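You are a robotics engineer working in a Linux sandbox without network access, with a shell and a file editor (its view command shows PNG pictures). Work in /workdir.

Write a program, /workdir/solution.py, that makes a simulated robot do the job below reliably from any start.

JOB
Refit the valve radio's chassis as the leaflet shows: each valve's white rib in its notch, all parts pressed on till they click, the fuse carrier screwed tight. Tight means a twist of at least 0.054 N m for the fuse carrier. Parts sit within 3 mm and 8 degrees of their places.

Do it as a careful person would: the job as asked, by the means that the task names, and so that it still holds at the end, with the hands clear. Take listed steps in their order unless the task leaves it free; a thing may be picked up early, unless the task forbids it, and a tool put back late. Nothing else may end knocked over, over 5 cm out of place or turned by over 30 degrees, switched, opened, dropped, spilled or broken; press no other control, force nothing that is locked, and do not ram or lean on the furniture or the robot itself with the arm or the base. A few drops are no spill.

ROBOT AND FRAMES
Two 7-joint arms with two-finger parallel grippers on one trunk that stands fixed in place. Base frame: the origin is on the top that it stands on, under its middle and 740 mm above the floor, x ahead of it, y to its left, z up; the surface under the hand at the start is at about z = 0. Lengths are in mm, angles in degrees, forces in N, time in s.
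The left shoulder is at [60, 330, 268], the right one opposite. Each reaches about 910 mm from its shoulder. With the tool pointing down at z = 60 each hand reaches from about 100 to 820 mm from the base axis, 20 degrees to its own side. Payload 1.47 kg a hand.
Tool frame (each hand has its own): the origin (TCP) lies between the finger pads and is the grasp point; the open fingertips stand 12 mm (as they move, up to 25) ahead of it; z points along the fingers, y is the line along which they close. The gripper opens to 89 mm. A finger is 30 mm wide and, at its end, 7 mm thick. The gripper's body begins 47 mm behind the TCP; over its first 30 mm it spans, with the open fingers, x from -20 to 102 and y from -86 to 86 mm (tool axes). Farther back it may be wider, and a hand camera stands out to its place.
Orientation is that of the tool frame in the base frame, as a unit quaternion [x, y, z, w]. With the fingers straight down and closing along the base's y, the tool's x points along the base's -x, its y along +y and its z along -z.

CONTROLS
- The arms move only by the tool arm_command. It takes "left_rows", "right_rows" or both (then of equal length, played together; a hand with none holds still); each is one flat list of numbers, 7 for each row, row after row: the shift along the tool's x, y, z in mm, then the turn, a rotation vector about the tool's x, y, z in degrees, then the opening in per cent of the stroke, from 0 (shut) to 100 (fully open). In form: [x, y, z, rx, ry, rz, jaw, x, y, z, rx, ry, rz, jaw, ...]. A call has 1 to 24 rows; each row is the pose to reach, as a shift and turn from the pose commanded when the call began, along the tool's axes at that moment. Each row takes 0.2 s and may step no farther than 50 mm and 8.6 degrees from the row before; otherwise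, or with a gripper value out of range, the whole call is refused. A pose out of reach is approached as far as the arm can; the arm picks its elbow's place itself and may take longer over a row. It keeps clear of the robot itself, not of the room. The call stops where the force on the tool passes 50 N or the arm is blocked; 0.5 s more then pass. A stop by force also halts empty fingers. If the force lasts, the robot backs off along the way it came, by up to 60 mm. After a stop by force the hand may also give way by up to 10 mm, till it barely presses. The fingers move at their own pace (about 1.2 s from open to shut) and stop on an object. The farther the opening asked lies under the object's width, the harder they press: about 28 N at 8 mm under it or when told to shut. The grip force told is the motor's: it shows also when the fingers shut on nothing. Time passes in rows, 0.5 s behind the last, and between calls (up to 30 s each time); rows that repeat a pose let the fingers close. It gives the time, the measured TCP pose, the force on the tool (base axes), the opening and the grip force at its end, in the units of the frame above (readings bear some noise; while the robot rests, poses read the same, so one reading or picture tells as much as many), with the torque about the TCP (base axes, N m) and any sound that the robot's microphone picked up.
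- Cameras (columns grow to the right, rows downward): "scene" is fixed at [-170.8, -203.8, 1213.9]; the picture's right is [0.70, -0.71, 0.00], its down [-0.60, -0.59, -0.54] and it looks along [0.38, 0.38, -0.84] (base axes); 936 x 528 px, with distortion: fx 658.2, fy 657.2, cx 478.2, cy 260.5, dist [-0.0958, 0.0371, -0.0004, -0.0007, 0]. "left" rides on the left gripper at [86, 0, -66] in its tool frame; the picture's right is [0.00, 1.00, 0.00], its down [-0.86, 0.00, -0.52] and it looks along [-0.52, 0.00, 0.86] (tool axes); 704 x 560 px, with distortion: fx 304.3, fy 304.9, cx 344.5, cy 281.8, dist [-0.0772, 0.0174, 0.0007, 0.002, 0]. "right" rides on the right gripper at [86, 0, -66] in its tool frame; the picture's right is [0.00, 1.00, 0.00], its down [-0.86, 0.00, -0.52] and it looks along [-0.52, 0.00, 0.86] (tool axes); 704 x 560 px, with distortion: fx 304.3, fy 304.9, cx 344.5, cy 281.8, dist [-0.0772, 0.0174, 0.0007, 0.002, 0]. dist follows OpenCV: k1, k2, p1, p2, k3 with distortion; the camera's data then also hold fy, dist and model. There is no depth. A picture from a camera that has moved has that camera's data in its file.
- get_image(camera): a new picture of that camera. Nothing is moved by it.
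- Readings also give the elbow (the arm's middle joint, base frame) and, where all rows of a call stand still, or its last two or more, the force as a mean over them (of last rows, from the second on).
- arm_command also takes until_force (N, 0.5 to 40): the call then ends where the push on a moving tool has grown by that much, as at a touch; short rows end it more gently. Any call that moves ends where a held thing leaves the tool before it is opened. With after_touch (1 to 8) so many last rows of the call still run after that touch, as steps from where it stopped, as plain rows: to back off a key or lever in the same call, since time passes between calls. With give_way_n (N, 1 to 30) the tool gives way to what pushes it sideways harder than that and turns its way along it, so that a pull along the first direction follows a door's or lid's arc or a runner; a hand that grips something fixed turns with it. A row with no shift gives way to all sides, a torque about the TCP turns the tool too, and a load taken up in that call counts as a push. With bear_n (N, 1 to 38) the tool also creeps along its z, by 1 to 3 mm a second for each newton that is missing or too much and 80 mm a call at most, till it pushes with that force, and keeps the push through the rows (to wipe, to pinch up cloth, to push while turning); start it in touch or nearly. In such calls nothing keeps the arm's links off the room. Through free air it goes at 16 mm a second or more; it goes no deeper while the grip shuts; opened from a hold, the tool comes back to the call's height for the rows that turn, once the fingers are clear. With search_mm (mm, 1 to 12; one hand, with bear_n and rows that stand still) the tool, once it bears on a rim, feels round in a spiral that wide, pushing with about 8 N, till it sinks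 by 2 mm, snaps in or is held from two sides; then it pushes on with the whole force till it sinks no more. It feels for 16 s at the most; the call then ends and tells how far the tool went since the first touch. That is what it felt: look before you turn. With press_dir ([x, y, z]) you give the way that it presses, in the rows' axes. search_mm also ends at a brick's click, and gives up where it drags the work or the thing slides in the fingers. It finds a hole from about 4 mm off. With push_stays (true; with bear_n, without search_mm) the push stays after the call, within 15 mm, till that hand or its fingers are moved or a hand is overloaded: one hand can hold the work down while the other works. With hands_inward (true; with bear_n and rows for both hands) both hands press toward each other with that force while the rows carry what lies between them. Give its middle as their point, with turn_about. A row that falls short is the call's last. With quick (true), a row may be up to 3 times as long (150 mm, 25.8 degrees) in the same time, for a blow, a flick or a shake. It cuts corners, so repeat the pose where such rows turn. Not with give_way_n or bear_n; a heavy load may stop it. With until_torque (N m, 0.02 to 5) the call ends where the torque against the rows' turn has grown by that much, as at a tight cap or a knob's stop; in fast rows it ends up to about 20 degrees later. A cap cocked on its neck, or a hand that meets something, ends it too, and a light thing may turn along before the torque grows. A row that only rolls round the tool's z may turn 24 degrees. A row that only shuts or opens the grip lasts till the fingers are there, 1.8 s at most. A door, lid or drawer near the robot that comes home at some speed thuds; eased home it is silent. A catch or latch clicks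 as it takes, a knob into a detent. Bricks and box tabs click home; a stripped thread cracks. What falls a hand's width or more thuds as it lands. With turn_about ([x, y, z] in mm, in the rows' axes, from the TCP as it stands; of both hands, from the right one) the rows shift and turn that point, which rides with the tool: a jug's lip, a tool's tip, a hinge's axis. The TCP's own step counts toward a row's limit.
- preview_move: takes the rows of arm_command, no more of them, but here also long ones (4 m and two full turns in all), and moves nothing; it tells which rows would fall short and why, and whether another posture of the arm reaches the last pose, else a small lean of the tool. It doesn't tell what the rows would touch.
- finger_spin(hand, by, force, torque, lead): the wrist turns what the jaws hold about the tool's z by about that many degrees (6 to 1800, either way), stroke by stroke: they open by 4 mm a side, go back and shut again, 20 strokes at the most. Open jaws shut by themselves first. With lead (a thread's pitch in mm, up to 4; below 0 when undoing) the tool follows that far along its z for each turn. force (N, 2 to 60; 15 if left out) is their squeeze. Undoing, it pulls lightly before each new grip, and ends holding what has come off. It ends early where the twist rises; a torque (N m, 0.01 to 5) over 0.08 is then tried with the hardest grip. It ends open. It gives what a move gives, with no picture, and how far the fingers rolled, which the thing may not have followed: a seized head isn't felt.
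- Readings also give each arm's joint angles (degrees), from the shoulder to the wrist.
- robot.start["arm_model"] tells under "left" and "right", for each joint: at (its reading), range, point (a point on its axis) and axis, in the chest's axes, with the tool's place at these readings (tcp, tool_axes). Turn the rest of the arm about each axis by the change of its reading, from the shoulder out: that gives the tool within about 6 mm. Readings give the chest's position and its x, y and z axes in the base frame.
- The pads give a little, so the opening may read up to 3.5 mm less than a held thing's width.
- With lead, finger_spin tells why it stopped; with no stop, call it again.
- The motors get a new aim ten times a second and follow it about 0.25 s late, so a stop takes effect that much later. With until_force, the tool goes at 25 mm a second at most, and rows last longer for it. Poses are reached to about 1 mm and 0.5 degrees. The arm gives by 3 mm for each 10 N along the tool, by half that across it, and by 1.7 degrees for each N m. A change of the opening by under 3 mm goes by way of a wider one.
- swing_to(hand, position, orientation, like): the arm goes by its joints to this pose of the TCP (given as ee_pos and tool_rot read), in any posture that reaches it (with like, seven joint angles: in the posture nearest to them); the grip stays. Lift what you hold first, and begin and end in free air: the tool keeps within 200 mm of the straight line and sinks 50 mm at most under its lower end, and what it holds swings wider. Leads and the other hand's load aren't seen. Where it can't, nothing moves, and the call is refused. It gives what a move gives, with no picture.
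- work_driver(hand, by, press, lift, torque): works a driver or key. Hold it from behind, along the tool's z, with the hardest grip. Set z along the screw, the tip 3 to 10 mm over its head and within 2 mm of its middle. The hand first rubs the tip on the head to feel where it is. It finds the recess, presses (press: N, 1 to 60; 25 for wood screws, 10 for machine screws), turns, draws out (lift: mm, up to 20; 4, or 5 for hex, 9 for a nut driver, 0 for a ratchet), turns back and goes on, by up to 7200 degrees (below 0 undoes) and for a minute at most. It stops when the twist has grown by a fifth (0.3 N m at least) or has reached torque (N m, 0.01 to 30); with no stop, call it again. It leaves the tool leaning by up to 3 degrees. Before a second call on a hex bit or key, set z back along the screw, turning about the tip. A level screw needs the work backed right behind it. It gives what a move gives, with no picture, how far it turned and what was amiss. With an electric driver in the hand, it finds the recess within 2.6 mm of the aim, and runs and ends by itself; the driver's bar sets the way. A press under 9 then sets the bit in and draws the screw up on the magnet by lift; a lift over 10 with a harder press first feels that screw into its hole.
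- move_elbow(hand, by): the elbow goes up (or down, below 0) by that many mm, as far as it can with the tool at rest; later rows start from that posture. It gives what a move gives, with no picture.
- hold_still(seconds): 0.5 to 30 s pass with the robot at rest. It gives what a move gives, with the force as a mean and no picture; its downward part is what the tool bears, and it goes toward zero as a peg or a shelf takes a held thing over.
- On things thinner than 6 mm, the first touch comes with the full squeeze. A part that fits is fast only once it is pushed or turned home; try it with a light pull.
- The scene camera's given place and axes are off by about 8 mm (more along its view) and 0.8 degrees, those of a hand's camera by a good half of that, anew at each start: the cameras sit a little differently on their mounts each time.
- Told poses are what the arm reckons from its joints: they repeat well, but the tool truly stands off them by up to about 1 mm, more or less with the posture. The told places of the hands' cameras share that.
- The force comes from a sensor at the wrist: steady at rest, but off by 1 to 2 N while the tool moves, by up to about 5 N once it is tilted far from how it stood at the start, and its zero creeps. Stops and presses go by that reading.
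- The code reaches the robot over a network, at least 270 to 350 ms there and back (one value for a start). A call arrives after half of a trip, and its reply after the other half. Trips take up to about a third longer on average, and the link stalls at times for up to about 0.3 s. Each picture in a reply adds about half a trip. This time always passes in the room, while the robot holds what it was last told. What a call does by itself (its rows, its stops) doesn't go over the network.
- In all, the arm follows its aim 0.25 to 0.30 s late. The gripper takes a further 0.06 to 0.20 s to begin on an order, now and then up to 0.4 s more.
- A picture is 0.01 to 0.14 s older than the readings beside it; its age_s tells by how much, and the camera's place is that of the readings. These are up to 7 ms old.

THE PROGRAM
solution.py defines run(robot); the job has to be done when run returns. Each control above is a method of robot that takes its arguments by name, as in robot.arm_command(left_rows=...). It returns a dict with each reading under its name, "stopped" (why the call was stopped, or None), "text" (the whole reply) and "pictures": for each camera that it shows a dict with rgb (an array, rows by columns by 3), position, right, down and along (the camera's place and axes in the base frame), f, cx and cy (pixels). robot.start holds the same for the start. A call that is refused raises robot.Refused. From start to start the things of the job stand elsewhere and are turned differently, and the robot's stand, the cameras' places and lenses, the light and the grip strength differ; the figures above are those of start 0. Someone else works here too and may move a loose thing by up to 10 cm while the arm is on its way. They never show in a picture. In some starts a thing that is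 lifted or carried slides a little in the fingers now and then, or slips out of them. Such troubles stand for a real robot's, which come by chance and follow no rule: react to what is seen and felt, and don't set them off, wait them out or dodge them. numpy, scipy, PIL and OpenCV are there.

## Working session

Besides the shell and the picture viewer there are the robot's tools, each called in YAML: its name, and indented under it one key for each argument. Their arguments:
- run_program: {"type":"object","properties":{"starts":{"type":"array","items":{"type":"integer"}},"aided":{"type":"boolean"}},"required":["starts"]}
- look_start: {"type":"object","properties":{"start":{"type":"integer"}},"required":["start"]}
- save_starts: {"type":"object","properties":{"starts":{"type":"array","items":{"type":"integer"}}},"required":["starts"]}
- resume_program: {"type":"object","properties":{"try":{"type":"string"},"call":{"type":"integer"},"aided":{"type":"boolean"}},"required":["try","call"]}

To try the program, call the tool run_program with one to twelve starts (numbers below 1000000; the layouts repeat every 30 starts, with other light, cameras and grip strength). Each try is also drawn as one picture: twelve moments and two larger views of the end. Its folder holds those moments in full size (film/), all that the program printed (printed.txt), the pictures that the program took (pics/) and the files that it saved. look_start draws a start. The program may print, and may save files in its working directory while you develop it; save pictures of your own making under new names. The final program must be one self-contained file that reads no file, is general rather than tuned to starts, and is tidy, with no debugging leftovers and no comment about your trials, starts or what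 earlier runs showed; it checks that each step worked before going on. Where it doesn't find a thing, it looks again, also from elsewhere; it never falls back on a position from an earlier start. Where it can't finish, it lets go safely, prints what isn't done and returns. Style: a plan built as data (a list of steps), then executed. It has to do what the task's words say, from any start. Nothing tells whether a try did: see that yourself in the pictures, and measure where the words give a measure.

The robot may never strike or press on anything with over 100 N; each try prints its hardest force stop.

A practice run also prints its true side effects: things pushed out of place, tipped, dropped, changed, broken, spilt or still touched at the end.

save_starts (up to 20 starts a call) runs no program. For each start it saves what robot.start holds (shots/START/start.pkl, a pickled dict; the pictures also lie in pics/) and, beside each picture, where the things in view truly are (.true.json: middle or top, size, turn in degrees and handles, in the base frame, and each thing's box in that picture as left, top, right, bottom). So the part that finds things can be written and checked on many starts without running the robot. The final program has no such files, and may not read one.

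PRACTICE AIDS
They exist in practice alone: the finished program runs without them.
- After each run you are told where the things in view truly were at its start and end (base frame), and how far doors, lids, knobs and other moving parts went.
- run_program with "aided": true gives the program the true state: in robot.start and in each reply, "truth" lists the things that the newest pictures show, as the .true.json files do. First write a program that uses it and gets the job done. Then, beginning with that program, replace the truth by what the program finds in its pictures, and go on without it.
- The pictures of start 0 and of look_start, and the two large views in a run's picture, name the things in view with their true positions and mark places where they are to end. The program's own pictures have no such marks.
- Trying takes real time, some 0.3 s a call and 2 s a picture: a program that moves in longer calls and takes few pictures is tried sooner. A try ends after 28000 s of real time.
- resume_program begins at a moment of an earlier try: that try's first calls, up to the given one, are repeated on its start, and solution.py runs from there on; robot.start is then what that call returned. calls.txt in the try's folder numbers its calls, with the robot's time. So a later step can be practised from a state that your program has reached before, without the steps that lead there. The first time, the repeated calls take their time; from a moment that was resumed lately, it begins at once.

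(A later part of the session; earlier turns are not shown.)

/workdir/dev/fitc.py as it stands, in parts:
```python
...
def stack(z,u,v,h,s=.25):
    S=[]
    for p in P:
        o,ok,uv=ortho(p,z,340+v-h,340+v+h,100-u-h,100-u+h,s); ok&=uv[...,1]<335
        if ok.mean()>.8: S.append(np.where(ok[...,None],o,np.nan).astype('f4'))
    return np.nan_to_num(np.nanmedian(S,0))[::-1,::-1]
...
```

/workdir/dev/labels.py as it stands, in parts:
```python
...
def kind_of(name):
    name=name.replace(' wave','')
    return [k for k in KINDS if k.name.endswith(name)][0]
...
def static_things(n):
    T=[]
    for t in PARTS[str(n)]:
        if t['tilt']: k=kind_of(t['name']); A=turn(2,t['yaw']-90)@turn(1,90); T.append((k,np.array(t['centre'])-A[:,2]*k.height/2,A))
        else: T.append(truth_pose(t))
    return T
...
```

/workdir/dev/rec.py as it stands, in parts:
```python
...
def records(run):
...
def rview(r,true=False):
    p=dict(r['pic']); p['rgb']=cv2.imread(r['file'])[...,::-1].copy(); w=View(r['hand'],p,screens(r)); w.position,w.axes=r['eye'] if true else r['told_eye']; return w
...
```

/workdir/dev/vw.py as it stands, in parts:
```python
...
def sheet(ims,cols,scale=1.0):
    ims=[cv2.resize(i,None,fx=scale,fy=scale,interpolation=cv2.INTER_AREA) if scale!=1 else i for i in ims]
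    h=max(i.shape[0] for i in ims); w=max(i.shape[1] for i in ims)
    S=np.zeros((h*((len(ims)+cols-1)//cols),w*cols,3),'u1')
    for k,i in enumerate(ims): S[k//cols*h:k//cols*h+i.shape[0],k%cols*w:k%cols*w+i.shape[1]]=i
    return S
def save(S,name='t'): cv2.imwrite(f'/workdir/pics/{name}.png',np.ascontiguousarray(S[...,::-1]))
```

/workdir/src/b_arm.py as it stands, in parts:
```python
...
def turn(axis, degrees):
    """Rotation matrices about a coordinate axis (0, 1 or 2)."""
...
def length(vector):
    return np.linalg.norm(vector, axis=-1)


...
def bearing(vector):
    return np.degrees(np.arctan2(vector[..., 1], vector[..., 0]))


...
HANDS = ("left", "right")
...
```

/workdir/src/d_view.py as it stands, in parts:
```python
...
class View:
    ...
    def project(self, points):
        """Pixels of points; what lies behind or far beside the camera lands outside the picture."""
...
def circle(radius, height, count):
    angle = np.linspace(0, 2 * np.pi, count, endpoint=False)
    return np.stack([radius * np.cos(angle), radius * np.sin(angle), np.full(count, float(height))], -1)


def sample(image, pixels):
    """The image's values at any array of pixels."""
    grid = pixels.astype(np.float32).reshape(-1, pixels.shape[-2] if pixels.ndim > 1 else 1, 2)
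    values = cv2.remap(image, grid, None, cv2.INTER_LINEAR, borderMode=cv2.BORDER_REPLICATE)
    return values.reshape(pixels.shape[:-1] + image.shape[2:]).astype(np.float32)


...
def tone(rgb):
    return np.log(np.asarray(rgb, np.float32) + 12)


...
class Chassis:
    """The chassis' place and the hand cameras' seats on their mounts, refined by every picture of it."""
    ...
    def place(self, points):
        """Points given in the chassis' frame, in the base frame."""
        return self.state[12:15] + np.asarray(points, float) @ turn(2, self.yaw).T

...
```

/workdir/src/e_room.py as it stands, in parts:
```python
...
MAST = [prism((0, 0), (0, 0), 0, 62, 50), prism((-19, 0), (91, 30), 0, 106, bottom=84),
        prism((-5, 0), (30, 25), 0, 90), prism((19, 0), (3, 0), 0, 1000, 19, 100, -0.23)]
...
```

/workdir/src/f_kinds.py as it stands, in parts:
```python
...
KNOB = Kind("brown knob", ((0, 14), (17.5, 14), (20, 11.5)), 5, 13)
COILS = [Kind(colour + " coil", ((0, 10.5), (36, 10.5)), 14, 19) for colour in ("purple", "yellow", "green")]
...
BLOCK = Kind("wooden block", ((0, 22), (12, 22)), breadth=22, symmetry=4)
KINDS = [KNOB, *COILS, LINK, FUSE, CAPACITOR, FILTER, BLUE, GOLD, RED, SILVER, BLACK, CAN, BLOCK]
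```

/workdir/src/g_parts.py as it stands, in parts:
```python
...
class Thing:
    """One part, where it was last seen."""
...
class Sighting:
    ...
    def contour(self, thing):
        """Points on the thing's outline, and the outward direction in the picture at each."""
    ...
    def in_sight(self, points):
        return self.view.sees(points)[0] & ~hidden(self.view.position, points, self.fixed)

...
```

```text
purple coil: the purple coil is not seen where it was
purple coil: the purple coil is not seen where it was
purple coil: the purple coil is not seen where it was
not done: purple coil
yellow coil: the yellow coil is not seen where it was
yellow coil: the yellow coil is not seen where it was
time 987.8 cpu 73

start 97: the program ran to its end; ended at 234 s after 93 calls; force stops 0; side effects: none; picture: runs/012_start97/film.png
truly, at the start (base frame, mm): radio chassis middle [290.0, 100.0, 48.0], turned -90.0 degrees; red valve middle [389.0, 390.0, 38.0], turned 15.0 degrees; screening can middle [48.0, -159.0, 32.0], turned -23.0 degrees; gold valve middle [327.0, 401.0, 38.0], turned -38.0 degrees; screening can middle [321.0, -136.0, 32.0], turned -179.0 degrees; screening can middle [522.0, -172.0, 32.0], turned -21.0 degrees; square filter can middle [136.0, 43.0, 26.0], turned 25.0 degrees; square filter can middle [118.0, -89.0, 26.0], turned 133.0 degrees; black valve middle [218.0, 344.0, 48.0], turned -165.0 degrees; silver valve middle [239.0, 460.0, 46.0], turned -79.0 degrees; orange capacitor middle [415.0, -132.0, 29.0], turned 27.0 degrees; orange capacitor middle [399.0, -219.0, 29.0], turned -147.0 degrees; white voltage link middle [198.0, -147.0, 12.0], turned -78.0 degrees; green wave coil middle [294.0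, 558.0, 18.0], turned -57.0 degrees; yellow wave coil middle [218.0, 537.0, 18.0], turned 32.0 degrees; purple wave coil middle [462.0, 330.0, 18.0], turned 8.0 degrees
truly, at the end (base frame, mm): radio chassis middle [290.0, 100.0, 48.0], turned -90.0 degrees; red valve middle [389.0, 390.0, 38.0], turned 15.0 degrees; screening can middle [302.0, -5.0, 77.0], turned -83.0 degrees; gold valve middle [327.0, 401.0, 38.0], turned -38.0 degrees; screening can middle [302.0, 115.0, 77.0], turned 106.0 degrees; blue valve middle [-14.0, 448.0, 38.0], turned -76.0 degrees; screening can middle [522.0, -172.0, 32.0], turned -21.0 degrees; square filter can middle [136.0, 43.0, 26.0], turned 25.0 degrees; square filter can middle [118.0, -89.0, 26.0], turned 133.0 degrees; orange capacitor middle [415.0, -132.0, 29.0], turned 27.0 degrees; orange capacitor middle [399.0, -219.0, 29.0], turned -147.0 degrees; white voltage link middle [198.0, -147.0, 12.0], turned -78.0 degrees; green wave coil middle [294.0, 558.0, 18.0], turned -57.0 degrees; purple wave coil middle [462.0, 330.0, 18.0], turned 8.0 degrees; brown knob middle [233.0, -216.0, 10.0], turned 162.0 degrees; brown knob middle [461.0, -191.0, 10.0], turned 120.0 degrees
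: the right arm cannot get out of the way
blue valve: the right arm cannot get out of the way
not done: blue valve
gold valve: the right arm cannot get out of the way
gold valve: the right arm cannot get out of the way
gold valve: the right arm cannot get out of the way
gold valve: the right arm cannot get out of the way
gold valve: the right arm cannot get out of the way
gold valve: the right arm cannot get out of the way
gold valve: the right arm cannot get out of the way
gold valve: the right arm cannot get out of the way
not done: gold valve
red valve: the right arm cannot get out of the way
red valve: the right arm cannot get out of the way
red valve: the right arm cannot get out of the way
red valve: the right arm cannot get out of the way
red valve: the right arm cannot get out of the way
red valve: the right arm cannot get out of the way
red valve: the right arm cannot get out of the way
red valve: the right arm cannot get out of the way
not done: red valve
silver valve: the right arm cannot get out of the way
silver valve: the right arm cannot get out of the way
silver valve: the right arm cannot get out of the way
silver valve: the right arm cannot get out of the way
silver valve: the right arm cannot get out of the way
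silver valve: the right arm cannot get out of the way
silver valve: the right arm cannot get out of the way
silver valve: the right arm cannot get out of the way
not done: silver valve
black valve: the right arm cannot get out of the way
black valve: the right arm cannot get out of the way
black valve: the right arm cannot get out of the way
black valve: the right arm cannot get out of the way
black valve: the right arm cannot get out of the way
black valve: the right arm cannot get out of the way
black valve: the right arm cannot get out of the way
black valve: the right arm cannot get out of the way
not done: black valve
screening can: the right arm finds no clear way
screening can: the right arm finds no clear way
screening can: the right arm finds no clear way
screening can: the right arm finds no clear way
screening can: the right arm finds no clear way
screening can: the right arm finds no clear way
screening can: the right arm finds no clear way
screening can: the right arm finds no clear way
not done: screening can
screening can: the right arm finds no clear way
screening can: the right arm finds no clear way
screening can: the right arm finds no clear way
screening can: the right arm finds no clear way
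time 234.2 cpu 258

start 99: the program ran to its end; ended at 1081 s after 530 calls; force stops 0; side effects: none; picture: runs/012_start99/film.png
truly, at the start (base frame, mm): radio chassis middle [266.0, 69.0, 48.0], turned 6.0 degrees; red valve middle [384.0, 263.0, 38.0], turned 110.0 degrees; screening can middle [570.0, -196.0, 32.0], turned 115.0 degrees; gold valve middle [271.0, 250.0, 38.0], turned -64.0 degrees; screening can middle [178.0, -156.0, 32.0], turned -11.0 degrees; blue valve middle [340.0, 514.0, 38.0], turned 5.0 degrees; screening can middle [367.0, -314.0, 32.0], turned -163.0 degrees; square filter can middle [348.0, -102.0, 26.0], turned -169.0 degrees; square filter can middle [388.0, -240.0, 26.0], turned -102.0 degrees; black valve middle [331.0, 432.0, 48.0], turned -92.0 degrees; silver valve middle [249.0, 394.0, 46.0], turned 85.0 degrees; orange capacitor middle [519.0, -260.0, 29.0], turned 48.0 degrees; fuse carrier middle [363.0, 380.0, 14.0], turned 126.0 degrees; white voltage link middle [299.0, -88.0, 12.0], turned -101.0 degrees; green wave coil middle [237.0, 462.0, 18.0], turned 180.0 degrees; yellow wave coil middle [281.0, 303.0, 18.0], turned -35.0 degrees
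truly, at the end (base frame, mm): radio chassis middle [265.0, 69.0, 48.0], turned 6.0 degrees; red valve middle [130.0, 66.0, 83.0], turned 7.0 degrees; screening can middle [368.0, 92.0, 77.0], turned -178.0 degrees; gold valve middle [249.0, 79.0, 83.0], turned 6.0 degrees; screening can middle [130.0, 66.0, 77.0], turned -109.0 degrees; blue valve middle [369.0, 92.0, 83.0], turned 6.0 degrees; screening can middle [249.0, 79.0, 77.0], turned -142.0 degrees; square filter can middle [309.0, 86.0, 71.0], turned -174.0 degrees; square filter can middle [190.0, 73.0, 71.0], turned 6.0 degrees; black valve middle [123.0, 129.0, 93.0], turned 6.0 degrees; silver valve middle [186.0, 136.0, 91.0], turned 6.0 degrees; orange capacitor middle [302.0, 148.0, 75.0], turned -66.0 degrees; orange capacitor middle [245.0, 142.0, 75.0], turned -1.0 degrees; fuse carrier middle [402.0, 160.0, 97.0], turned 125.0 degrees; white voltage link middle [366.0, 156.0, 95.0], turned 6.0 degrees; green wave coil middle [125.0, -9.0, 63.0], turned 125.0 degrees
purple coil: the purple coil is not seen where it was
purple coil: the purple coil is not seen where it was
purple coil: the purple coil is not seen where it was
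purple coil: the purple coil is not seen where it was
purple coil: the purple coil is not seen where it was
purple coil: the purple coil is not seen where it was
purple coil: the purple coil is not seen where it was
purple coil: the purple coil is not seen where it was
not done: purple coil
white voltage link: things round the white voltage link are not as they were
orange capacitor: the orange capacitor does not click home
black valve: the black valve does not click home
time 1080.3 cpu 72

start 100: the program ran to its end; ended at 1098 s after 568 calls; force stops 0; side effects: none; picture: runs/012_start100/film.png
truly, at the start (base frame, mm): radio chassis middle [301.0, 253.0, 48.0], turned 81.0 degrees; red valve middle [135.0, 487.0, 38.0], turned -175.0 degrees; screening can middle [466.0, -188.0, 32.0], turned -35.0 degrees; gold valve middle [194.0, 538.0, 38.0], turned 10.0 degrees; screening can middle [388.0, -33.0, 32.0], turned -107.0 degrees; blue valve middle [361.0, 519.0, 38.0], turned -10.0 degrees; screening can middle [254.0, -91.0, 32.0], turned 141.0 degrees; square filter can middle [146.0, 30.0, 26.0], turned -3.0 degrees; square filter can middle [387.0, -153.0, 26.0], turned -176.0 degrees; black valve middle [42.0, 503.0, 48.0], turned -26.0 degrees; silver valve middle [269.0, 593.0, 46.0], turned 62.0 degrees; orange capacitor middle [326.0, -7.0, 29.0], turned -51.0 degrees; orange capacitor middle [207.0, 14.0, 29.0], turned -50.0 degrees; fuse carrier middle [513.0, 459.0, 14.0], turned -34.0 degrees; white voltage link middle [430.0, 20.0, 12.0], turned -68.0 degrees; green wave coil middle [68.0, 173.0, 18.0], turned -57.0 degrees
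truly, at the end (base frame, mm): radio chassis middle [299.0, 254.0, 48.0], turned 81.0 degrees; red valve middle [267.0, 122.0, 83.0], turned 81.0 degrees; screening can middle [304.0, 359.0, 77.0], turned -59.0 degrees; gold valve middle [285.0, 241.0, 83.0], turned 82.0 degrees; screening can middle [266.0, 122.0, 77.0], turned -146.0 degrees; blue valve middle [304.0, 359.0, 83.0], turned 85.0 degrees; screening can middle [285.0, 240.0, 77.0], turned 147.0 degrees; square filter can middle [294.0, 300.0, 71.0], turned 81.0 degrees; square filter can middle [276.0, 181.0, 71.0], turned -99.0 degrees; black valve middle [204.0, 132.0, 93.0], turned 80.0 degrees; silver valve middle [214.0, 194.0, 91.0], turned 81.0 degrees; orange capacitor middle [232.0, 310.0, 75.0], turned -120.0 degrees; orange capacitor middle [223.0, 255.0, 75.0], turned 16.0 degrees; fuse carrier middle [247.0, 410.0, 97.0], turned -113.0 degrees; white voltage link middle [241.0, 373.0, 95.0], turned -99.0 degrees; green wave coil middle [338.0, 98.0, 63.0], turned -21.0 degrees
purple coil: the purple coil is not seen where it was
purple coil: the purple coil is not seen where it was
purple coil: the purple coil is not seen where it was
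purple coil: the purple coil is not seen where it was
purple coil: the purple coil is not seen where it was
purple coil: the purple coil is not seen where it was
purple coil: the purple coil is not seen where it was
not done: purple coil
yellow coil: the yellow coil is not seen where it was
yellow coil: the yellow coil is not seen where it was
yellow coil: the yellow coil is not seen where it was
yellow coil: the yellow coil is not seen where it was
yellow coil: the yellow coil is not seen where it was
yellow coil: the yellow coil is not seen where it was
yellow coil: the yellow coil is not seen where it was
yellow coil: the yellow coil is not seen where it was
not done: yellow coil
orange capacitor: the orange capacitor does not click home
time 1097.4 cpu 95

start 101: the program ran to its end; ended at 1518 s after 796 calls; force stops 0; side effects: none; picture: runs/012_start101/film.png
truly, at the start (base frame, mm): radio chassis middle [291.0, 45.0, 48.0], turned 1.0 degrees; red valve middle [243.0, 398.0, 38.0], turned -175.0 degrees; screening can middle [133.0, -129.0, 32.0], turned -68.0 degrees; gold valve middle [412.0, 299.0, 38.0], turned 35.0 degrees; screening can middle [431.0, -342.0, 32.0], turned -141.0 degrees; blue valve middle [452.0, 381.0, 38.0], turned -80.0 degrees; screening can middle [394.0, -239.0, 32.0], turned -89.0 degrees; square filter can middle [220.0, -138.0, 26.0], turned -44.0 degrees; square filter can middle [566.0, -355.0, 26.0], turned 153.0 degrees; black valve middle [337.0, 373.0, 48.0], turned 94.0 degrees; silver valve middle [588.0, 332.0, 46.0], turned -118.0 degrees; orange capacitor middle [413.0, -101.0, 29.0], turned 32.0 degrees; orange capacitor middle [16.0, -180.0, 29.0], turned 173.0 degrees;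 fuse carrier middle [285.0, 209.0, 14.0], turned -72.0 degrees; white voltage link middle [361.0, -173.0, 12.0], turned -89.0 degrees; green wave coil middle [220.0, 328.0, 18.0], turned -29.0 degrees
truly, at the end (base frame, mm): radio chassis middle [291.0, 46.0, 48.0], turned 1.0 degrees; red valve middle [156.0, 56.0, 83.0], turned 1.0 degrees; screening can middle [156.0, 57.0, 77.0], turned -46.0 degrees; gold valve middle [276.0, 57.0, 83.0], turned -7.0 degrees; screening can middle [396.0, 59.0, 77.0], turned -65.0 degrees; blue valve middle [396.0, 59.0, 83.0], turned -1.0 degrees; screening can middle [276.0, 58.0, 77.0], turned -13.0 degrees; square filter can middle [216.0, 57.0, 71.0], turned 0.0 degrees; square filter can middle [336.0, 58.0, 71.0], turned -89.0 degrees; black valve middle [155.0, 120.0, 93.0], turned 0.0 degrees; silver valve middle [218.0, 120.0, 91.0], turned 0.0 degrees; orange capacitor middle [336.0, 121.0, 75.0], turned 41.0 degrees; orange capacitor middle [278.0, 121.0, 74.0], turned 40.0 degrees; fuse carrier middle [436.0, 123.0, 97.0], turned -95.0 degrees; white voltage link middle [399.0, 123.0, 95.0], turned 0.0 degrees; green wave coil middle [143.0, -17.0, 63.0], turned -30.0 degrees
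purple coil: the purple coil is not seen where it was
purple coil: the purple coil is not seen where it was
purple coil: the purple coil is not seen where it was
purple coil: the purple coil is not seen where it was
purple coil: the purple coil is not seen where it was
purple coil: the purple coil is not seen where it was
purple coil: the purple coil is not seen where it was
purple coil: the purple coil is not seen where it was
not done: purple coil
orange capacitor: the orange capacitor does not click home
orange capacitor: the orange capacitor does not click home
orange capacitor: the orange capacitor does not click home
orange capacitor: the orange capacitor does not click home
orange capacitor: the orange capacitor does not click home
orange capacitor: the orange capacitor does not click home
orange capacitor: the orange capacitor does not click home
orange capacitor: the orange capacitor does not click home
orange capacitor: the orange capacitor does not click home
orange capacitor: the orange capacitor does not click home
orange capacitor: the orange capacitor does not click home
black valve: the black valve does not click home
time 1518.0 cpu 113

start 102: the program ran to its end; ended at 1012 s after 496 calls; force stops 0; side effects: none; picture: runs/012_start102/film.png
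truly, at the start (base frame, mm): radio chassis middle [330.0, 270.0, 48.0], turned -90.0 degrees; red valve middle [316.0, 541.0, 38.0], turned 180.0 degrees; screening can middle [417.0, -28.0, 32.0], turned 118.0 degrees; gold valve middle [494.0, 756.0, 38.0], turned -177.0 degrees; screening can middle [181.0, -32.0, 32.0], turned -41.0 degrees; blue valve middle [66.0, 654.0, 38.0], turned 39.0 degrees; screening can middle [91.0, 0.0, 32.0], turned -176.0 degrees; square filter can middle [455.0, -156.0, 26.0], turned -44.0 degrees; square filter can middle [210.0, 33.0, 26.0], turned 130.0 degrees; orange capacitor middle [477.0, 288.0, 29.0], turned -170.0 degrees; orange capacitor middle [288.0, -89.0, 29.0], turned -102.0 degrees; fuse carrier middle [392.0, 479.0, 14.0], turned 71.0 degrees; white voltage link middle [203.0, -102.0, 12.0], turned 43.0 degrees; green wave coil middle [391.0, 561.0, 18.0], turned 119.0 degrees; yellow wave coil middle [306.0, 680.0, 18.0], turned -5.0 degrees; purple wave coil middle [186.0, 302.0, 18.0], turned 30.0 degrees
truly, at the end (base frame, mm): radio chassis middle [328.0, 270.0, 48.0], turned -90.0 degrees; red valve middle [340.0, 405.0, 83.0], turned -90.0 degrees; screening can middle [340.0, 405.0, 77.0], turned -167.0 degrees; gold valve middle [340.0, 285.0, 83.0], turned -90.0 degrees; screening can middle [340.0, 285.0, 77.0], turned -27.0 degrees; blue valve middle [340.0, 165.0, 83.0], turned -89.0 degrees; screening can middle [341.0, 165.0, 77.0], turned 152.0 degrees; square filter can middle [341.0, 225.0, 71.0], turned -90.0 degrees; square filter can middle [340.0, 345.0, 71.0], turned -180.0 degrees; black valve middle [403.0, 405.0, 93.0], turned -89.0 degrees; silver valve middle [403.0,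 342.0, 91.0], turned -89.0 degrees; orange capacitor middle [404.0, 283.0, 75.0], turned -170.0 degrees; orange capacitor middle [403.0, 224.0, 75.0], turned -41.0 degrees; fuse carrier middle [405.0, 124.0, 97.0], turned 17.0 degrees; white voltage link middle [405.0, 161.0, 95.0], turned 90.0 degrees; green wave coil middle [266.0, 418.0, 63.0], turned 75.0 degrees
yellow coil: the yellow coil is not seen where it was
white voltage link: the white voltage link does not click home
time 1011.8 cpu 67
```

```bash
cd /workdir; for n in 90 91 92 100; do awk '/== fit fuse/{p=1} /== (pick|set)/{p=0} p' runs/012_start$n/log.txt | grep -v -E "swing|look" | cut -c1-520 | head -12; done; cat runs/012_start91/printed.txt | tail -3; ls runs/012_start91
```

```text
== fit fuse carrier [409.5 225.9  84.5] tcp z 122.7
   200 arm_c l 397.2  [408.5 227.0 137.3] F [ 0.5  0.2 -0.4] M -0.03 0.08 0.0 o 17.3 21.9 
   202 arm_c l 399.6  [410.1 227.2 137.5] F [ 0.5  0.4 -0.4] M -0.05 0.08 0.01 o 17.3 22.2 
   203 arm_c l 401.1 {'until_force': 4} [411.1 226.5 134.8] F [0.7 0.3 0.1] M -0.04 0.06 0.01 o 17.3 21.6 TOUCH; the commanded pose now lies on th
   204 arm_c l 408.6 {'bear_n': 6, 'search_mm': 3} [414.9 223.1 138.2] F [0.9 0.5 0.5] M -0.02 0.1 0.0 o 7.2 0.8 the held thing left the tool; the comman the left went: [4.0, -3.1, 3.4]
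   205 finge l 411.5 {'by': 360, 'force': 15, 'torque': 0.07, 'lead': 1.0} [414.6 222.9 138.2] F [ 0.5  0.2 -0.3] M -0.03 0.08 0.01 o 0.0 20.1 the jaws are shut, and hold nothing fingers rolled: 0.0 strokes: 0 stopped: the jaws are shut, and hold nothing
   206 finge l 413.9 {'by': 360, 'force': 15, 'torque': 0.07, 'lead': 1.0} [414.6 222.9 138.2] F [ 0.5  0.3 -0.4] M -0.05 0.07 0.01 o 0.0 21.0 the jaws are shut, and hold nothing fingers rolled: 0.0 strokes: 0 stopped: the jaws are shut, and hold nothing
   207 finge l 416.4 {'by': 360, 'force': 15, 'torque': 0.07, 'lead': 1.0} [414.6 222.9 138.2] F [ 0.5  0.3 -0.4] M -0.06 0.07 0.01 o 0.0 20.9 the jaws are shut, and hold nothing fingers rolled: 0.0 strokes: 0 stopped: the jaws are shut, and hold nothing
   208 finge l 418.9 {'by': 360, 'force': 15, 'torque': 0.07, 'lead': 1.0} [414.6 222.9 138.2] F [ 0.5  0.4 -0.3] M -0.06 0.08 0.01 o 0.0 20.7 the jaws are shut, and hold nothing fingers rolled: 0.0 strokes: 0 stopped: the jaws are shut, and hold nothing
TROUBLE the fuse carrier does not get tight
   209 arm_c l 420.8  [414.8 222.8 170.3] F [ 0.5  0.4 -0.5] M -0.05 0.07 0.0 o 8.0 0.1 
== fit fuse carrier [414.8 -46.9  85.6] tcp z 124.3
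   221 arm_c l 417.5  [413.6 -47.5 139.4] F [-0.6 -0.2 -0.2] M 0.05 -0.1 0.01 o 18.7 23.5 
   223 arm_c l 419.6  [414.5 -47.6 140.6] F [-0.5 -0.2 -0.2] M 0.04 -0.08 -0.01 o 18.7 23.2 
   224 arm_c l 421.3 {'until_force': 4} [414.4 -47.3 132.4] F [-0.6  0.1  0.1] M 0.04 -0.05 -0.01 o 18.7 23.5 TOUCH; the commanded pose now lies on th
   225 arm_c l 424.7 {'bear_n': 6, 'search_mm': 3} [413.7 -46.3 124.8] F [-0.7 -0.5  0.4] M 0.07 -0.09 0.01 o 18.7 23.2 it sank and bears again, or is held from the left went: [-0.5, 1.5, -7.6]
   226 finge l 452.3 {'by': 360, 'force': 15, 'torque': 0.07, 'lead': 1.0} [415.1 -46.4 123.5] F [-0.6 -0.2 -0.2] M 0.02 -0.09 -0.01 o 28.5 0.0  fingers rolled: 360.0 strokes: 3
   227 finge l 487.3 {'by': 360, 'force': 15, 'torque': 0.07, 'lead': 1.0} [414.8 -46.5 121.6] F [-0.5 -0.3 -0.4] M 0.05 -0.08 0.0 o 28.9 0.1 the twist at the wrist rose to the torque asked for fingers rolled: 314.0 strokes: 4 stopped: the twist at the wrist rose to the torque asked for
   228 arm_c l 488.4  [414.8 -46.5 121.5] F [-0.4 -0.2 -0.3] M 0.04 -0.05 0.0 o 28.9 0.1 
   229 arm_c l 489.9  [414.2 -46.4 172.3] F [-0.4 -0.1 -0.4] M 0.02 -0.05 0.0 o 28.9 0.2 
== fit fuse carrier [414.4   2.6  85.5] tcp z 123.6
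   242 arm_c l 471.8  [414.0   2.4 138.5] F [0.0 0.1 0.0] M -0.02 0.0 -0.03 o 18.6 25.9 
   244 arm_c l 474.0  [413.6   1.5 138.7] F [ 0.2  0.4 -0.4] M -0.08 0.02 -0.03 o 18.6 25.6 
   245 arm_c l 475.7 {'until_force': 4} [414.0   1.1 133.0] F [0.0 0.4 0.5] M -0.06 0.0 -0.03 o 18.6 25.8 TOUCH; the commanded pose now lies on th
   246 arm_c l 483.6 {'bear_n': 6, 'search_mm': 3} [417.2   6.2 124.1] F [0.9 0.1 0.9] M -0.06 0.0 -0.02 o 18.6 25.8 it sank and bears again, or is held from the left went: [3.0, 5.5, -8.9]
   247 finge l 511.3 {'by': 360, 'force': 15, 'torque': 0.07, 'lead': 1.0} [415.0   3.9 122.4] F [ 0.2  0.2 -0.2] M -0.03 0.02 -0.03 o 28.5 0.0  fingers rolled: 360.0 strokes: 3
   248 finge l 546.8 {'by': 360, 'force': 15, 'torque': 0.07, 'lead': 1.0} [415.2   3.8 121.1] F [0.3 0.3 0.0] M -0.06 0.04 -0.03 o 28.5 0.1 the twist at the wrist rose to the torque asked for fingers rolled: 316.0 strokes: 4 stopped: the twist at the wrist rose to the torque asked for
   249 arm_c l 547.9  [415.2   3.8 121.1] F [0.1 0.5 0.1] M -0.08 0.01 -0.03 o 28.5 0.0 
   250 arm_c l 549.4  [415.0   3.6 172.0] F [ 0.5  0.1 -0.3] M 0.0 0.07 -0.05 o 28.5 0.0 
== fit fuse carrier [248.5 407.9  84.8] tcp z 123.1
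   277 arm_c l 518.3  [248.2 408.2 138.5] F [ 0.4 -0.2  0.6] M 0.03 0.07 0.01 o 18.9 28.0 
   279 arm_c l 520.5  [248.2 408.1 138.5] F [ 0.3 -0.3  0.5] M 0.05 0.07 0.01 o 18.9 28.5 
   280 arm_c l 522.0 {'until_force': 4} [247.5 408.5 132.1] F [-0.4  0.1  0.8] M 0.09 0.04 0.01 o 18.9 28.3 TOUCH; the commanded pose now lies on th
   281 arm_c l 525.8 {'bear_n': 6, 'search_mm': 3} [246.8 409.7 124.1] F [ 0.6 -0.1  0.8] M 0.09 0.02 0.0 o 18.9 27.7 it sank and bears again, or is held from the left went: [-1.0, 1.0, -7.4]
   282 finge l 554.2 {'by': 360, 'force': 15, 'torque': 0.07, 'lead': 1.0} [247.4 409.5 123.2] F [ 0.3 -0.3  0.5] M 0.05 0.05 0.01 o 28.3 0.1  fingers rolled: 360.0 strokes: 4
   283 finge l 581.5 {'by': 360, 'force': 15, 'torque': 0.07, 'lead': 1.0} [247.7 409.1 121.7] F [0.2 0.0 0.6] M 0.0 0.05 0.01 o 28.3 0.2 the twist at the wrist rose to the torque asked for fingers rolled: 301.0 strokes: 4 stopped: the twist at the wrist rose to the torque asked for
   284 arm_c l 582.5  [247.7 409.1 121.7] F [ 0.3 -0.1  0.3] M 0.01 0.05 0.01 o 28.3 0.0 
   285 arm_c l 583.9  [247.6 409.0 171.3] F [ 0.4 -0.2  0.4] M 0.03 0.08 0.01 o 28.3 0.0 
red valve: no hand can get at the red valve
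not done: red valve
time 1042.5 cpu 170
calls.txt
film
film.png
log.txt
moves.pkl
pics
printed.txt
rec.pkl
solution.py
```

```bash
cd /workdir; sed -n '/SURVEY/,$p' runs/012_start94/log.txt | head -30 | cut -c1-170; echo; sed -n '/SURVEY/,$p' runs/012_start97/log.txt | head -12 | cut -c1-170; grep -h SURVEY runs/012*/log.txt
```

```text
SURVEY 111.5 chassis [304.5 175.4  -0.2 272.1] leaflet [467.0 200.0   0.0] edges [679.0 784.0] True stock 311121221111131 cpu 16
== pick brown knob left [ 354.7 -216.6    0.0] pitch 0 cost 26 standing
TROUBLE the left arm finds no clear way
== pick brown knob left [ 354.7 -216.6    0.0] pitch 0 cost 26 standing
TROUBLE the left arm finds no clear way
== pick brown knob left [ 354.7 -216.6    0.0] pitch 0 cost 26 standing
TROUBLE the left arm finds no clear way
== pick brown knob left [ 354.7 -216.6    0.0] pitch 0 cost 26 standing
TROUBLE the left arm finds no clear way
== pick brown knob left [ 354.7 -216.6    0.0] pitch 0 cost 26 standing
TROUBLE the left arm finds no clear way
== pick brown knob left [ 354.7 -216.6    0.0] pitch 0 cost 27 standing
TROUBLE the left arm finds no clear way
== pick brown knob left [ 354.7 -216.6    0.0] pitch 0 cost 28 standing
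TROUBLE the left arm finds no clear way
== pick brown knob left [ 354.7 -216.6    0.0] pitch 0 cost 31 standing
TROUBLE the left arm finds no clear way
== pick brown knob left [ 354.7 -216.6    0.0] pitch 0 cost 31 standing
TROUBLE the left arm finds no clear way
== pick brown knob left [ 354.7 -216.6    0.0] pitch 0 cost 33 standing
TROUBLE the left arm finds no clear way
== pick brown knob left [ 354.7 -216.6    0.0] pitch 0 cost 34 standing
TROUBLE the left arm finds no clear way
== pick brown knob left [ 354.7 -216.6    0.0] pitch 30 cost 20 standing
TROUBLE the left arm finds no clear way
== pick brown knob left [ 354.7 -216.6    0.0] pitch 30 cost 25 standing
TROUBLE the left arm finds no clear way
== pick brown knob left [ 354.7 -216.6    0.0] pitch 30 cost 25 standing
TROUBLE the left arm finds no clear way
== pick brown knob left [ 354.7 -216.6    0.0] pitch 30 cost 27 standing

SURVEY 124.2 chassis [290.0 100.2   0.0 270.1] leaflet [452.0  90.0   0.0] edges [680.0 682.0] True stock 311111221111131 cpu 17
== pick brown knob right [ 232.5 -214.1    0.0] pitch 15 cost 26 standing
TROUBLE the right arm finds no clear way
== pick brown knob right [ 232.5 -214.1    0.0] pitch 15 cost 26 standing
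TROUBLE the right arm finds no clear way
== pick brown knob right [ 232.5 -214.1    0.0] pitch 15 cost 27 standing
TROUBLE the right arm finds no clear way
== pick brown knob right [ 232.5 -214.1    0.0] pitch 15 cost 28 standing
TROUBLE the right arm finds no clear way
== pick brown knob right [ 232.5 -214.1    0.0] pitch 15 cost 28 standing
TROUBLE the right arm finds no clear way
== pick brown knob right [ 232.5 -214.1    0.0] pitch 15 cost 29 standing
SURVEY 117.6 chassis [301.3 252.4  -0.1  81.1] leaflet [466.0 201.0   0.0] edges [682.0 781.0] True stock 311121221111131 cpu 16
SURVEY 160.1 chassis [292.1  45.2   0.1   0.6] leaflet [518.0  52.0   0.0] edges [738.0 636.0] True stock 311131221111131 cpu 33
SURVEY 146.7 chassis [329.5 269.6   0.2 270.1] leaflet [516.0 251.0   0.0] edges [732.0 831.0] True stock 311111221111131 cpu 18
SURVEY 131.5 chassis [332.5 370.6  -0.3 270.3] leaflet [517.0 351.0   0.0] edges [733.0 935.0] True stock 311151221111131 cpu 17
SURVEY 134.8 chassis [339.6  99.5   0.3 270.1] leaflet [517.0 102.0   0.5] edges [733.0 682.0] True stock 311122221141131 cpu 19
SURVEY 131.2 chassis [339.1 149.0   0.2 270.0] leaflet [512.0 253.0  -1.0] edges [728.0 733.0] True stock 311111221111131 cpu 16
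SURVEY 122.8 chassis [209.0  22.5   0.0 271.4] leaflet [510.0  74.0  -1.5] edges [734.0 634.0] True stock 311121221111131 cpu 18
SURVEY 111.5 chassis [304.5 175.4  -0.2 272.1] leaflet [467.0 200.0   0.0] edges [679.0 784.0] True stock 311121221111131 cpu 16
SURVEY 132.2 chassis [265.0 144.1  -0.2 268.7] leaflet [451.0 124.0   0.0] edges [683.0 732.0] True stock 321121221111131 cpu 18
SURVEY 125.3 chassis [340.4  50.2   0.1 269.9] leaflet [471.0  88.0  -1.0] edges [731.0 632.0] True stock 311121221111131 cpu 17
SURVEY 124.2 chassis [290.0 100.2   0.0 270.1] leaflet [452.0  90.0   0.0] edges [680.0 682.0] True stock 311111221111131 cpu 17
SURVEY 124.7 chassis [266.0  68.4  -0.1   6.3] leaflet [491.0  65.0   3.5] edges [731.0 633.0] True stock 311131221111131 cpu 16
```

```bash
cd /workdir/dev; cat > lab2.py <<'E'
from rec import *
def tpose(t):
    k=kind_of(t['name']); c=np.array(t['centre'],float)
    A=turn(2,t['yaw']-90*(k.symmetry==1)) if t['tilt']<45 else turn(2,t['yaw']-90)@turn(1,90)
    return k,c-A[:,2]*k.height/2,A
def scene(r,n):
    """things in a record: [kind, foot, axes, state]"""
    C=Chassis(); C.state=r['state']; T=[]; S=static_things(n%30); odd=False
    for t in r['truth']:
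        if 'chassis' in t['name']: continue
        k,f,A=tpose(t); T.append([k,f,A,'loose' if f[2]<3 or t['tilt']>45 else 'other']); odd|=6<t['tilt']<84 or t['tilt']>96
    def add(k,f,A,st):
        if not any(u[0] is k and length(u[1]-f)<15 for u in T): T.append([k,f,A,st])
    late=[KNOB,*COILS,BLOCK]; full=len(r['truth'])>=16
    if r['phase']=='survey':
        for k,f,A in S:
            if k is BLOCK or full and k in late: add(k,f,A,'loose')
    else:
        for i,f,A,trust,doubt,seen in r['loose']:
            k=KINDS[i]; s=[u for u in S if u[0] is k and length(u[1]-f)<(5 if k is not BLOCK else 15)]
            if (k is BLOCK or full and k in late) and (s or trust>3.9 and k is KNOB): add(*(s[0] if s else (k,f,A)),'loose')
        if not any(u[0] is BLOCK for u in T): add(*[u for u in S if u[0] is BLOCK][0],'loose')
    for i,seat in r['fitted']:
        k=KINDS[i]; f=C.place(seat); add(k,f,turn(2,C.yaw-90*(k.symmetry==1)),'')
        for u in T:
            if u[0] is k and length(u[1]-f)<3: u[1]=f; u[3]='fitted'
    if r['held']:
        i,f,A=r['held']; add(KINDS[i],f,A,'')
        for u in T:
            if u[0] is KINDS[i] and length(u[1]-f)<15: u[3]='held'
    return T,C,odd
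def crop(w,p,half=70,z=3):
    c=w.project(p); M=np.array([[z,0,-z*(c[0]-half)+(z-1)/2],[0,z,-z*(c[1]-half)+(z-1)/2]]); return cv2.warpAffine((w.rgb*1.5).clip(0,255).astype('u1'),M,(2*half*z,)*2,flags=cv2.INTER_CUBIC),lambda P:(w.project(P)@M[:,:2].T+M[:,2])
class Geo(Sighting):
    def __init__(s,view,fixed): s.view,s.fixed=view,fixed
if __name__=='__main__':
    ims={}
    for n in (92,93,96,102,99):
        for r in records(f'012_start{n}'):
            if r['phase']!='pick' or r['held'] or r['eye'][0][2]>200: continue
            T,C,odd=scene(r,n); k,f,A,st=min(T,key=lambda u:length(u[1]-r['tcp'][0])); w=rview(r,r['found']>0)
            if k.name in ims and (k.symmetry!=1 or ims[k.name][1]>A[:,0]@r['tcp'][1][:,0]): continue
            th=Thing(k,f,A); im,pr=crop(w,th.middle,int(30+k.height*.9),1 if k.height>100 else 2); P,_=Geo(w,MAST).contour(th)
            for p in pr(P[::2]): cv2.circle(im,tuple((p*8).round().astype(int).tolist()),6,(0,255,0),-1,8,3)
            ims[k.name]=(cv2.resize(im,(360,360),interpolation=cv2.INTER_CUBIC),A[:,0]@r['tcp'][1][:,0])
    save(sheet([v[0] for v in ims.values()],5))
E
python3 lab2.py && echo ok
```

```text
ok
```

View /workdir/pics/t.png

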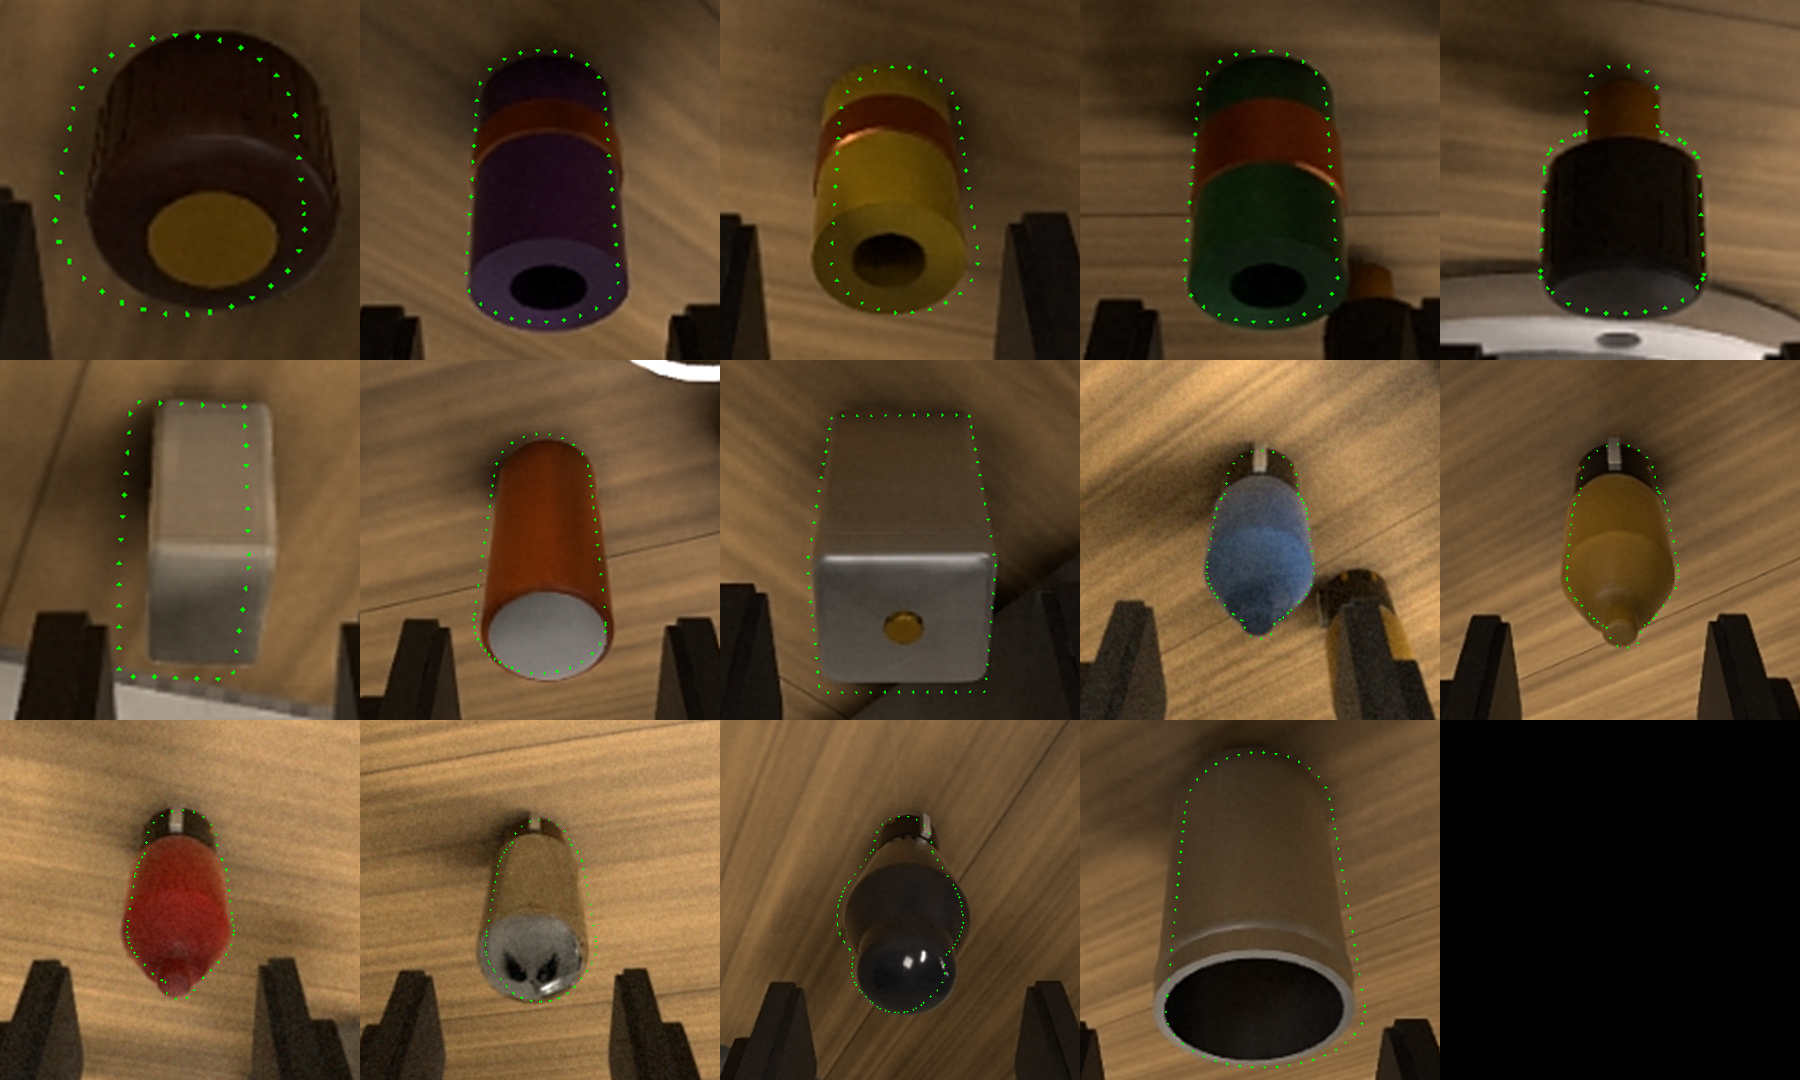

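```bash
cd /workdir/dev; python3 - <<'E'
s=open('lab2.py').read()
s=s[:s.index("if __name__")]+'''def align(w,th,fixed,basis,R=4.,mask=None):
    """shift along two directions that puts the outline on the picture's edges"""
    g=Geo(w,fixed); P,N=g.contour(th); ok=g.in_sight(P) if mask is None else mask(P,N)
    if ok.sum()<15: return None
    P,N=P[ok],N[ok]; px=w.project(P); J=np.stack([((w.project(P+e)-px)*N).sum(-1) for e in basis],-1); win=abs(J).sum(1).max()*R+2; st=np.arange(-win,win,.25)
    pr=tone(sample(w.smooth,px[:,None]+N[:,None]*st[:,None])); G=length(pr[:,6:]-pr[:,:-6]); G=G/(G+.25); st=st[3:-3]
    d=np.stack(np.meshgrid(*[np.arange(-R,R+.01,.125)]*2),-1).reshape(-1,2); i=((d@J.T-st[0])*4).round().astype(int).clip(0,len(st)-1)
    S=G[np.arange(len(P)),i].mean(1); b=S.argmax(); return d[b],S[b],S[b]-np.median(S)
RUNS=sorted(os.path.basename(x) for x in glob.glob('/workdir/runs/01[12]_start*'))
'''
open('lab2.py','w').write(s)
E
cat > t15.py <<'E'
from lab2 import *
OUT=[]
for run in RUNS:
    n=int(run.split('start')[1]); R=records(run); E={h:[] for h in HANDS}
    for r in R:
        if r['phase']!='pick' or r['held'] or r['eye'][0][2]>230: continue
        T,C,odd=scene(r,n); k,f,A,st=min(T,key=lambda u:length(u[1]-r['tcp'][0]))
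        if length((f-r['tcp'][0])[:2])>30 or k is KNOB: continue
        w=rview(r); B=turn(2,bearing(r['tcp'][1][:,1])-90).T[:2]; a=align(w,Thing(k,f,A),MAST,B,5)
        if a: E[r['hand']].append((*a[0],KINDS.index(k))); OUT.append((n,r['hand'],KINDS.index(k),*a[0]))
    for h in HANDS:
        if E[h]: e=np.array(E[h]); e=np.array([np.median(e[e[:,2]==k],0) for k in np.unique(e[:,2])]); print(run,h[0],len(e),'median',np.median(e[:,:2],0),'std',e[:,:2].std(0),'mount',R[-1]['state'][Chassis.SLOTS[h]])
pickle.dump(OUT,open('/tmp/al.pkl','wb'))
E
python3 t15.py
```

```text
011_start25 l 13 median [ 0.62 -0.62] std [0.85 0.73] mount [-1.05 -1.47 -2.34 -0.18 -0.01  0.08]
011_start8 l 10 median [ 0.59 -0.12] std [2.1  1.05] mount [ 1.77  3.26  6.22  0.19  0.13 -0.27]
011_start8 r 4 median [ 0.44 -0.56] std [1.11 0.27] mount [ 0.57 -2.5   2.77  0.02  0.1  -0.07]
012_start100 l 13 median [-0.19  0.  ] std [1.11 1.11] mount [-1.29  1.62  4.   -0.24  0.31  0.85]
012_start101 l 13 median [ 0.75 -1.38] std [1.36 2.14] mount [ 1.33  3.28  4.98 -0.33 -0.17  0.29]
012_start101 r 2 median [ 1.44 -0.94] std [1.69 0.94] mount [-6.25  1.68 10.67 -0.43  0.33  0.23]
012_start102 l 13 median [ 1.25 -1.62] std [1.17 1.54] mount [ 2.58 -0.13 -0.34 -0.21  0.03 -0.19]
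012_start90 l 12 median [-0.81 -0.5 ] std [1.86 1.36] mount [ 3.67 -4.81 -4.09 -0.21  0.17  0.65]
012_start90 r 1 median [-0.12  0.12] std [0. 0.] mount [ 4.15  2.19 -4.84 -0.19  0.31  0.06]
012_start91 l 11 median [0.38 0.12] std [0.83 1.07] mount [ 0.95  6.69 -2.15 -0.16  0.52 -0.47]
012_start91 r 1 median [-3.56  1.31] std [0. 0.] mount [-3.71  2.93 -6.5  -0.55  0.36  0.23]
012_start92 l 13 median [1.56 0.69] std [1.37 1.47] mount [-0.28 -3.46  5.37 -0.12 -0.06  0.33]
012_start93 l 12 median [ 0.72 -0.44] std [2. 1.] mount [ 1.51  6.32 -0.72  0.3   0.05 -0.28]
012_start93 r 1 median [0.38 0.25] std [0. 0.] mount [ 1.03  2.86 -1.65 -0.21 -0.21  0.44]
012_start94 l 7 median [ 1.62 -1.12] std [1.39 1.82] mount [ 1.57  0.5  -8.63  0.15 -0.48 -0.33]
012_start95 l 13 median [ 0.12 -0.12] std [1.39 1.54] mount [ 1.09  3.64 -4.58  0.12  0.06  0.39]
012_start96 l 9 median [ 0.5  -0.75] std [1.36 1.92] mount [ 5.22  1.74 -0.31  0.29 -0.55  0.75]
012_start96 r 3 median [0.62 1.  ] std [0.85 0.47] mount [-4.69  5.22 -6.58 -0.25 -0.11  0.26]
012_start97 r 1 median [-1.25  0.62] std [0. 0.] mount [ 1.75  3.43  8.99 -0.04  0.22 -0.44]
012_start99 l 10 median [-0.03 -0.84] std [1.37 1.31] mount [ 0.38  2.87 -6.92  0.04 -0.03 -0.36]
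012_start99 r 3 median [0.69 0.5 ] std [0.28 0.31] mount [-4.   -2.64  3.01  0.15 -0.41 -0.06]
```

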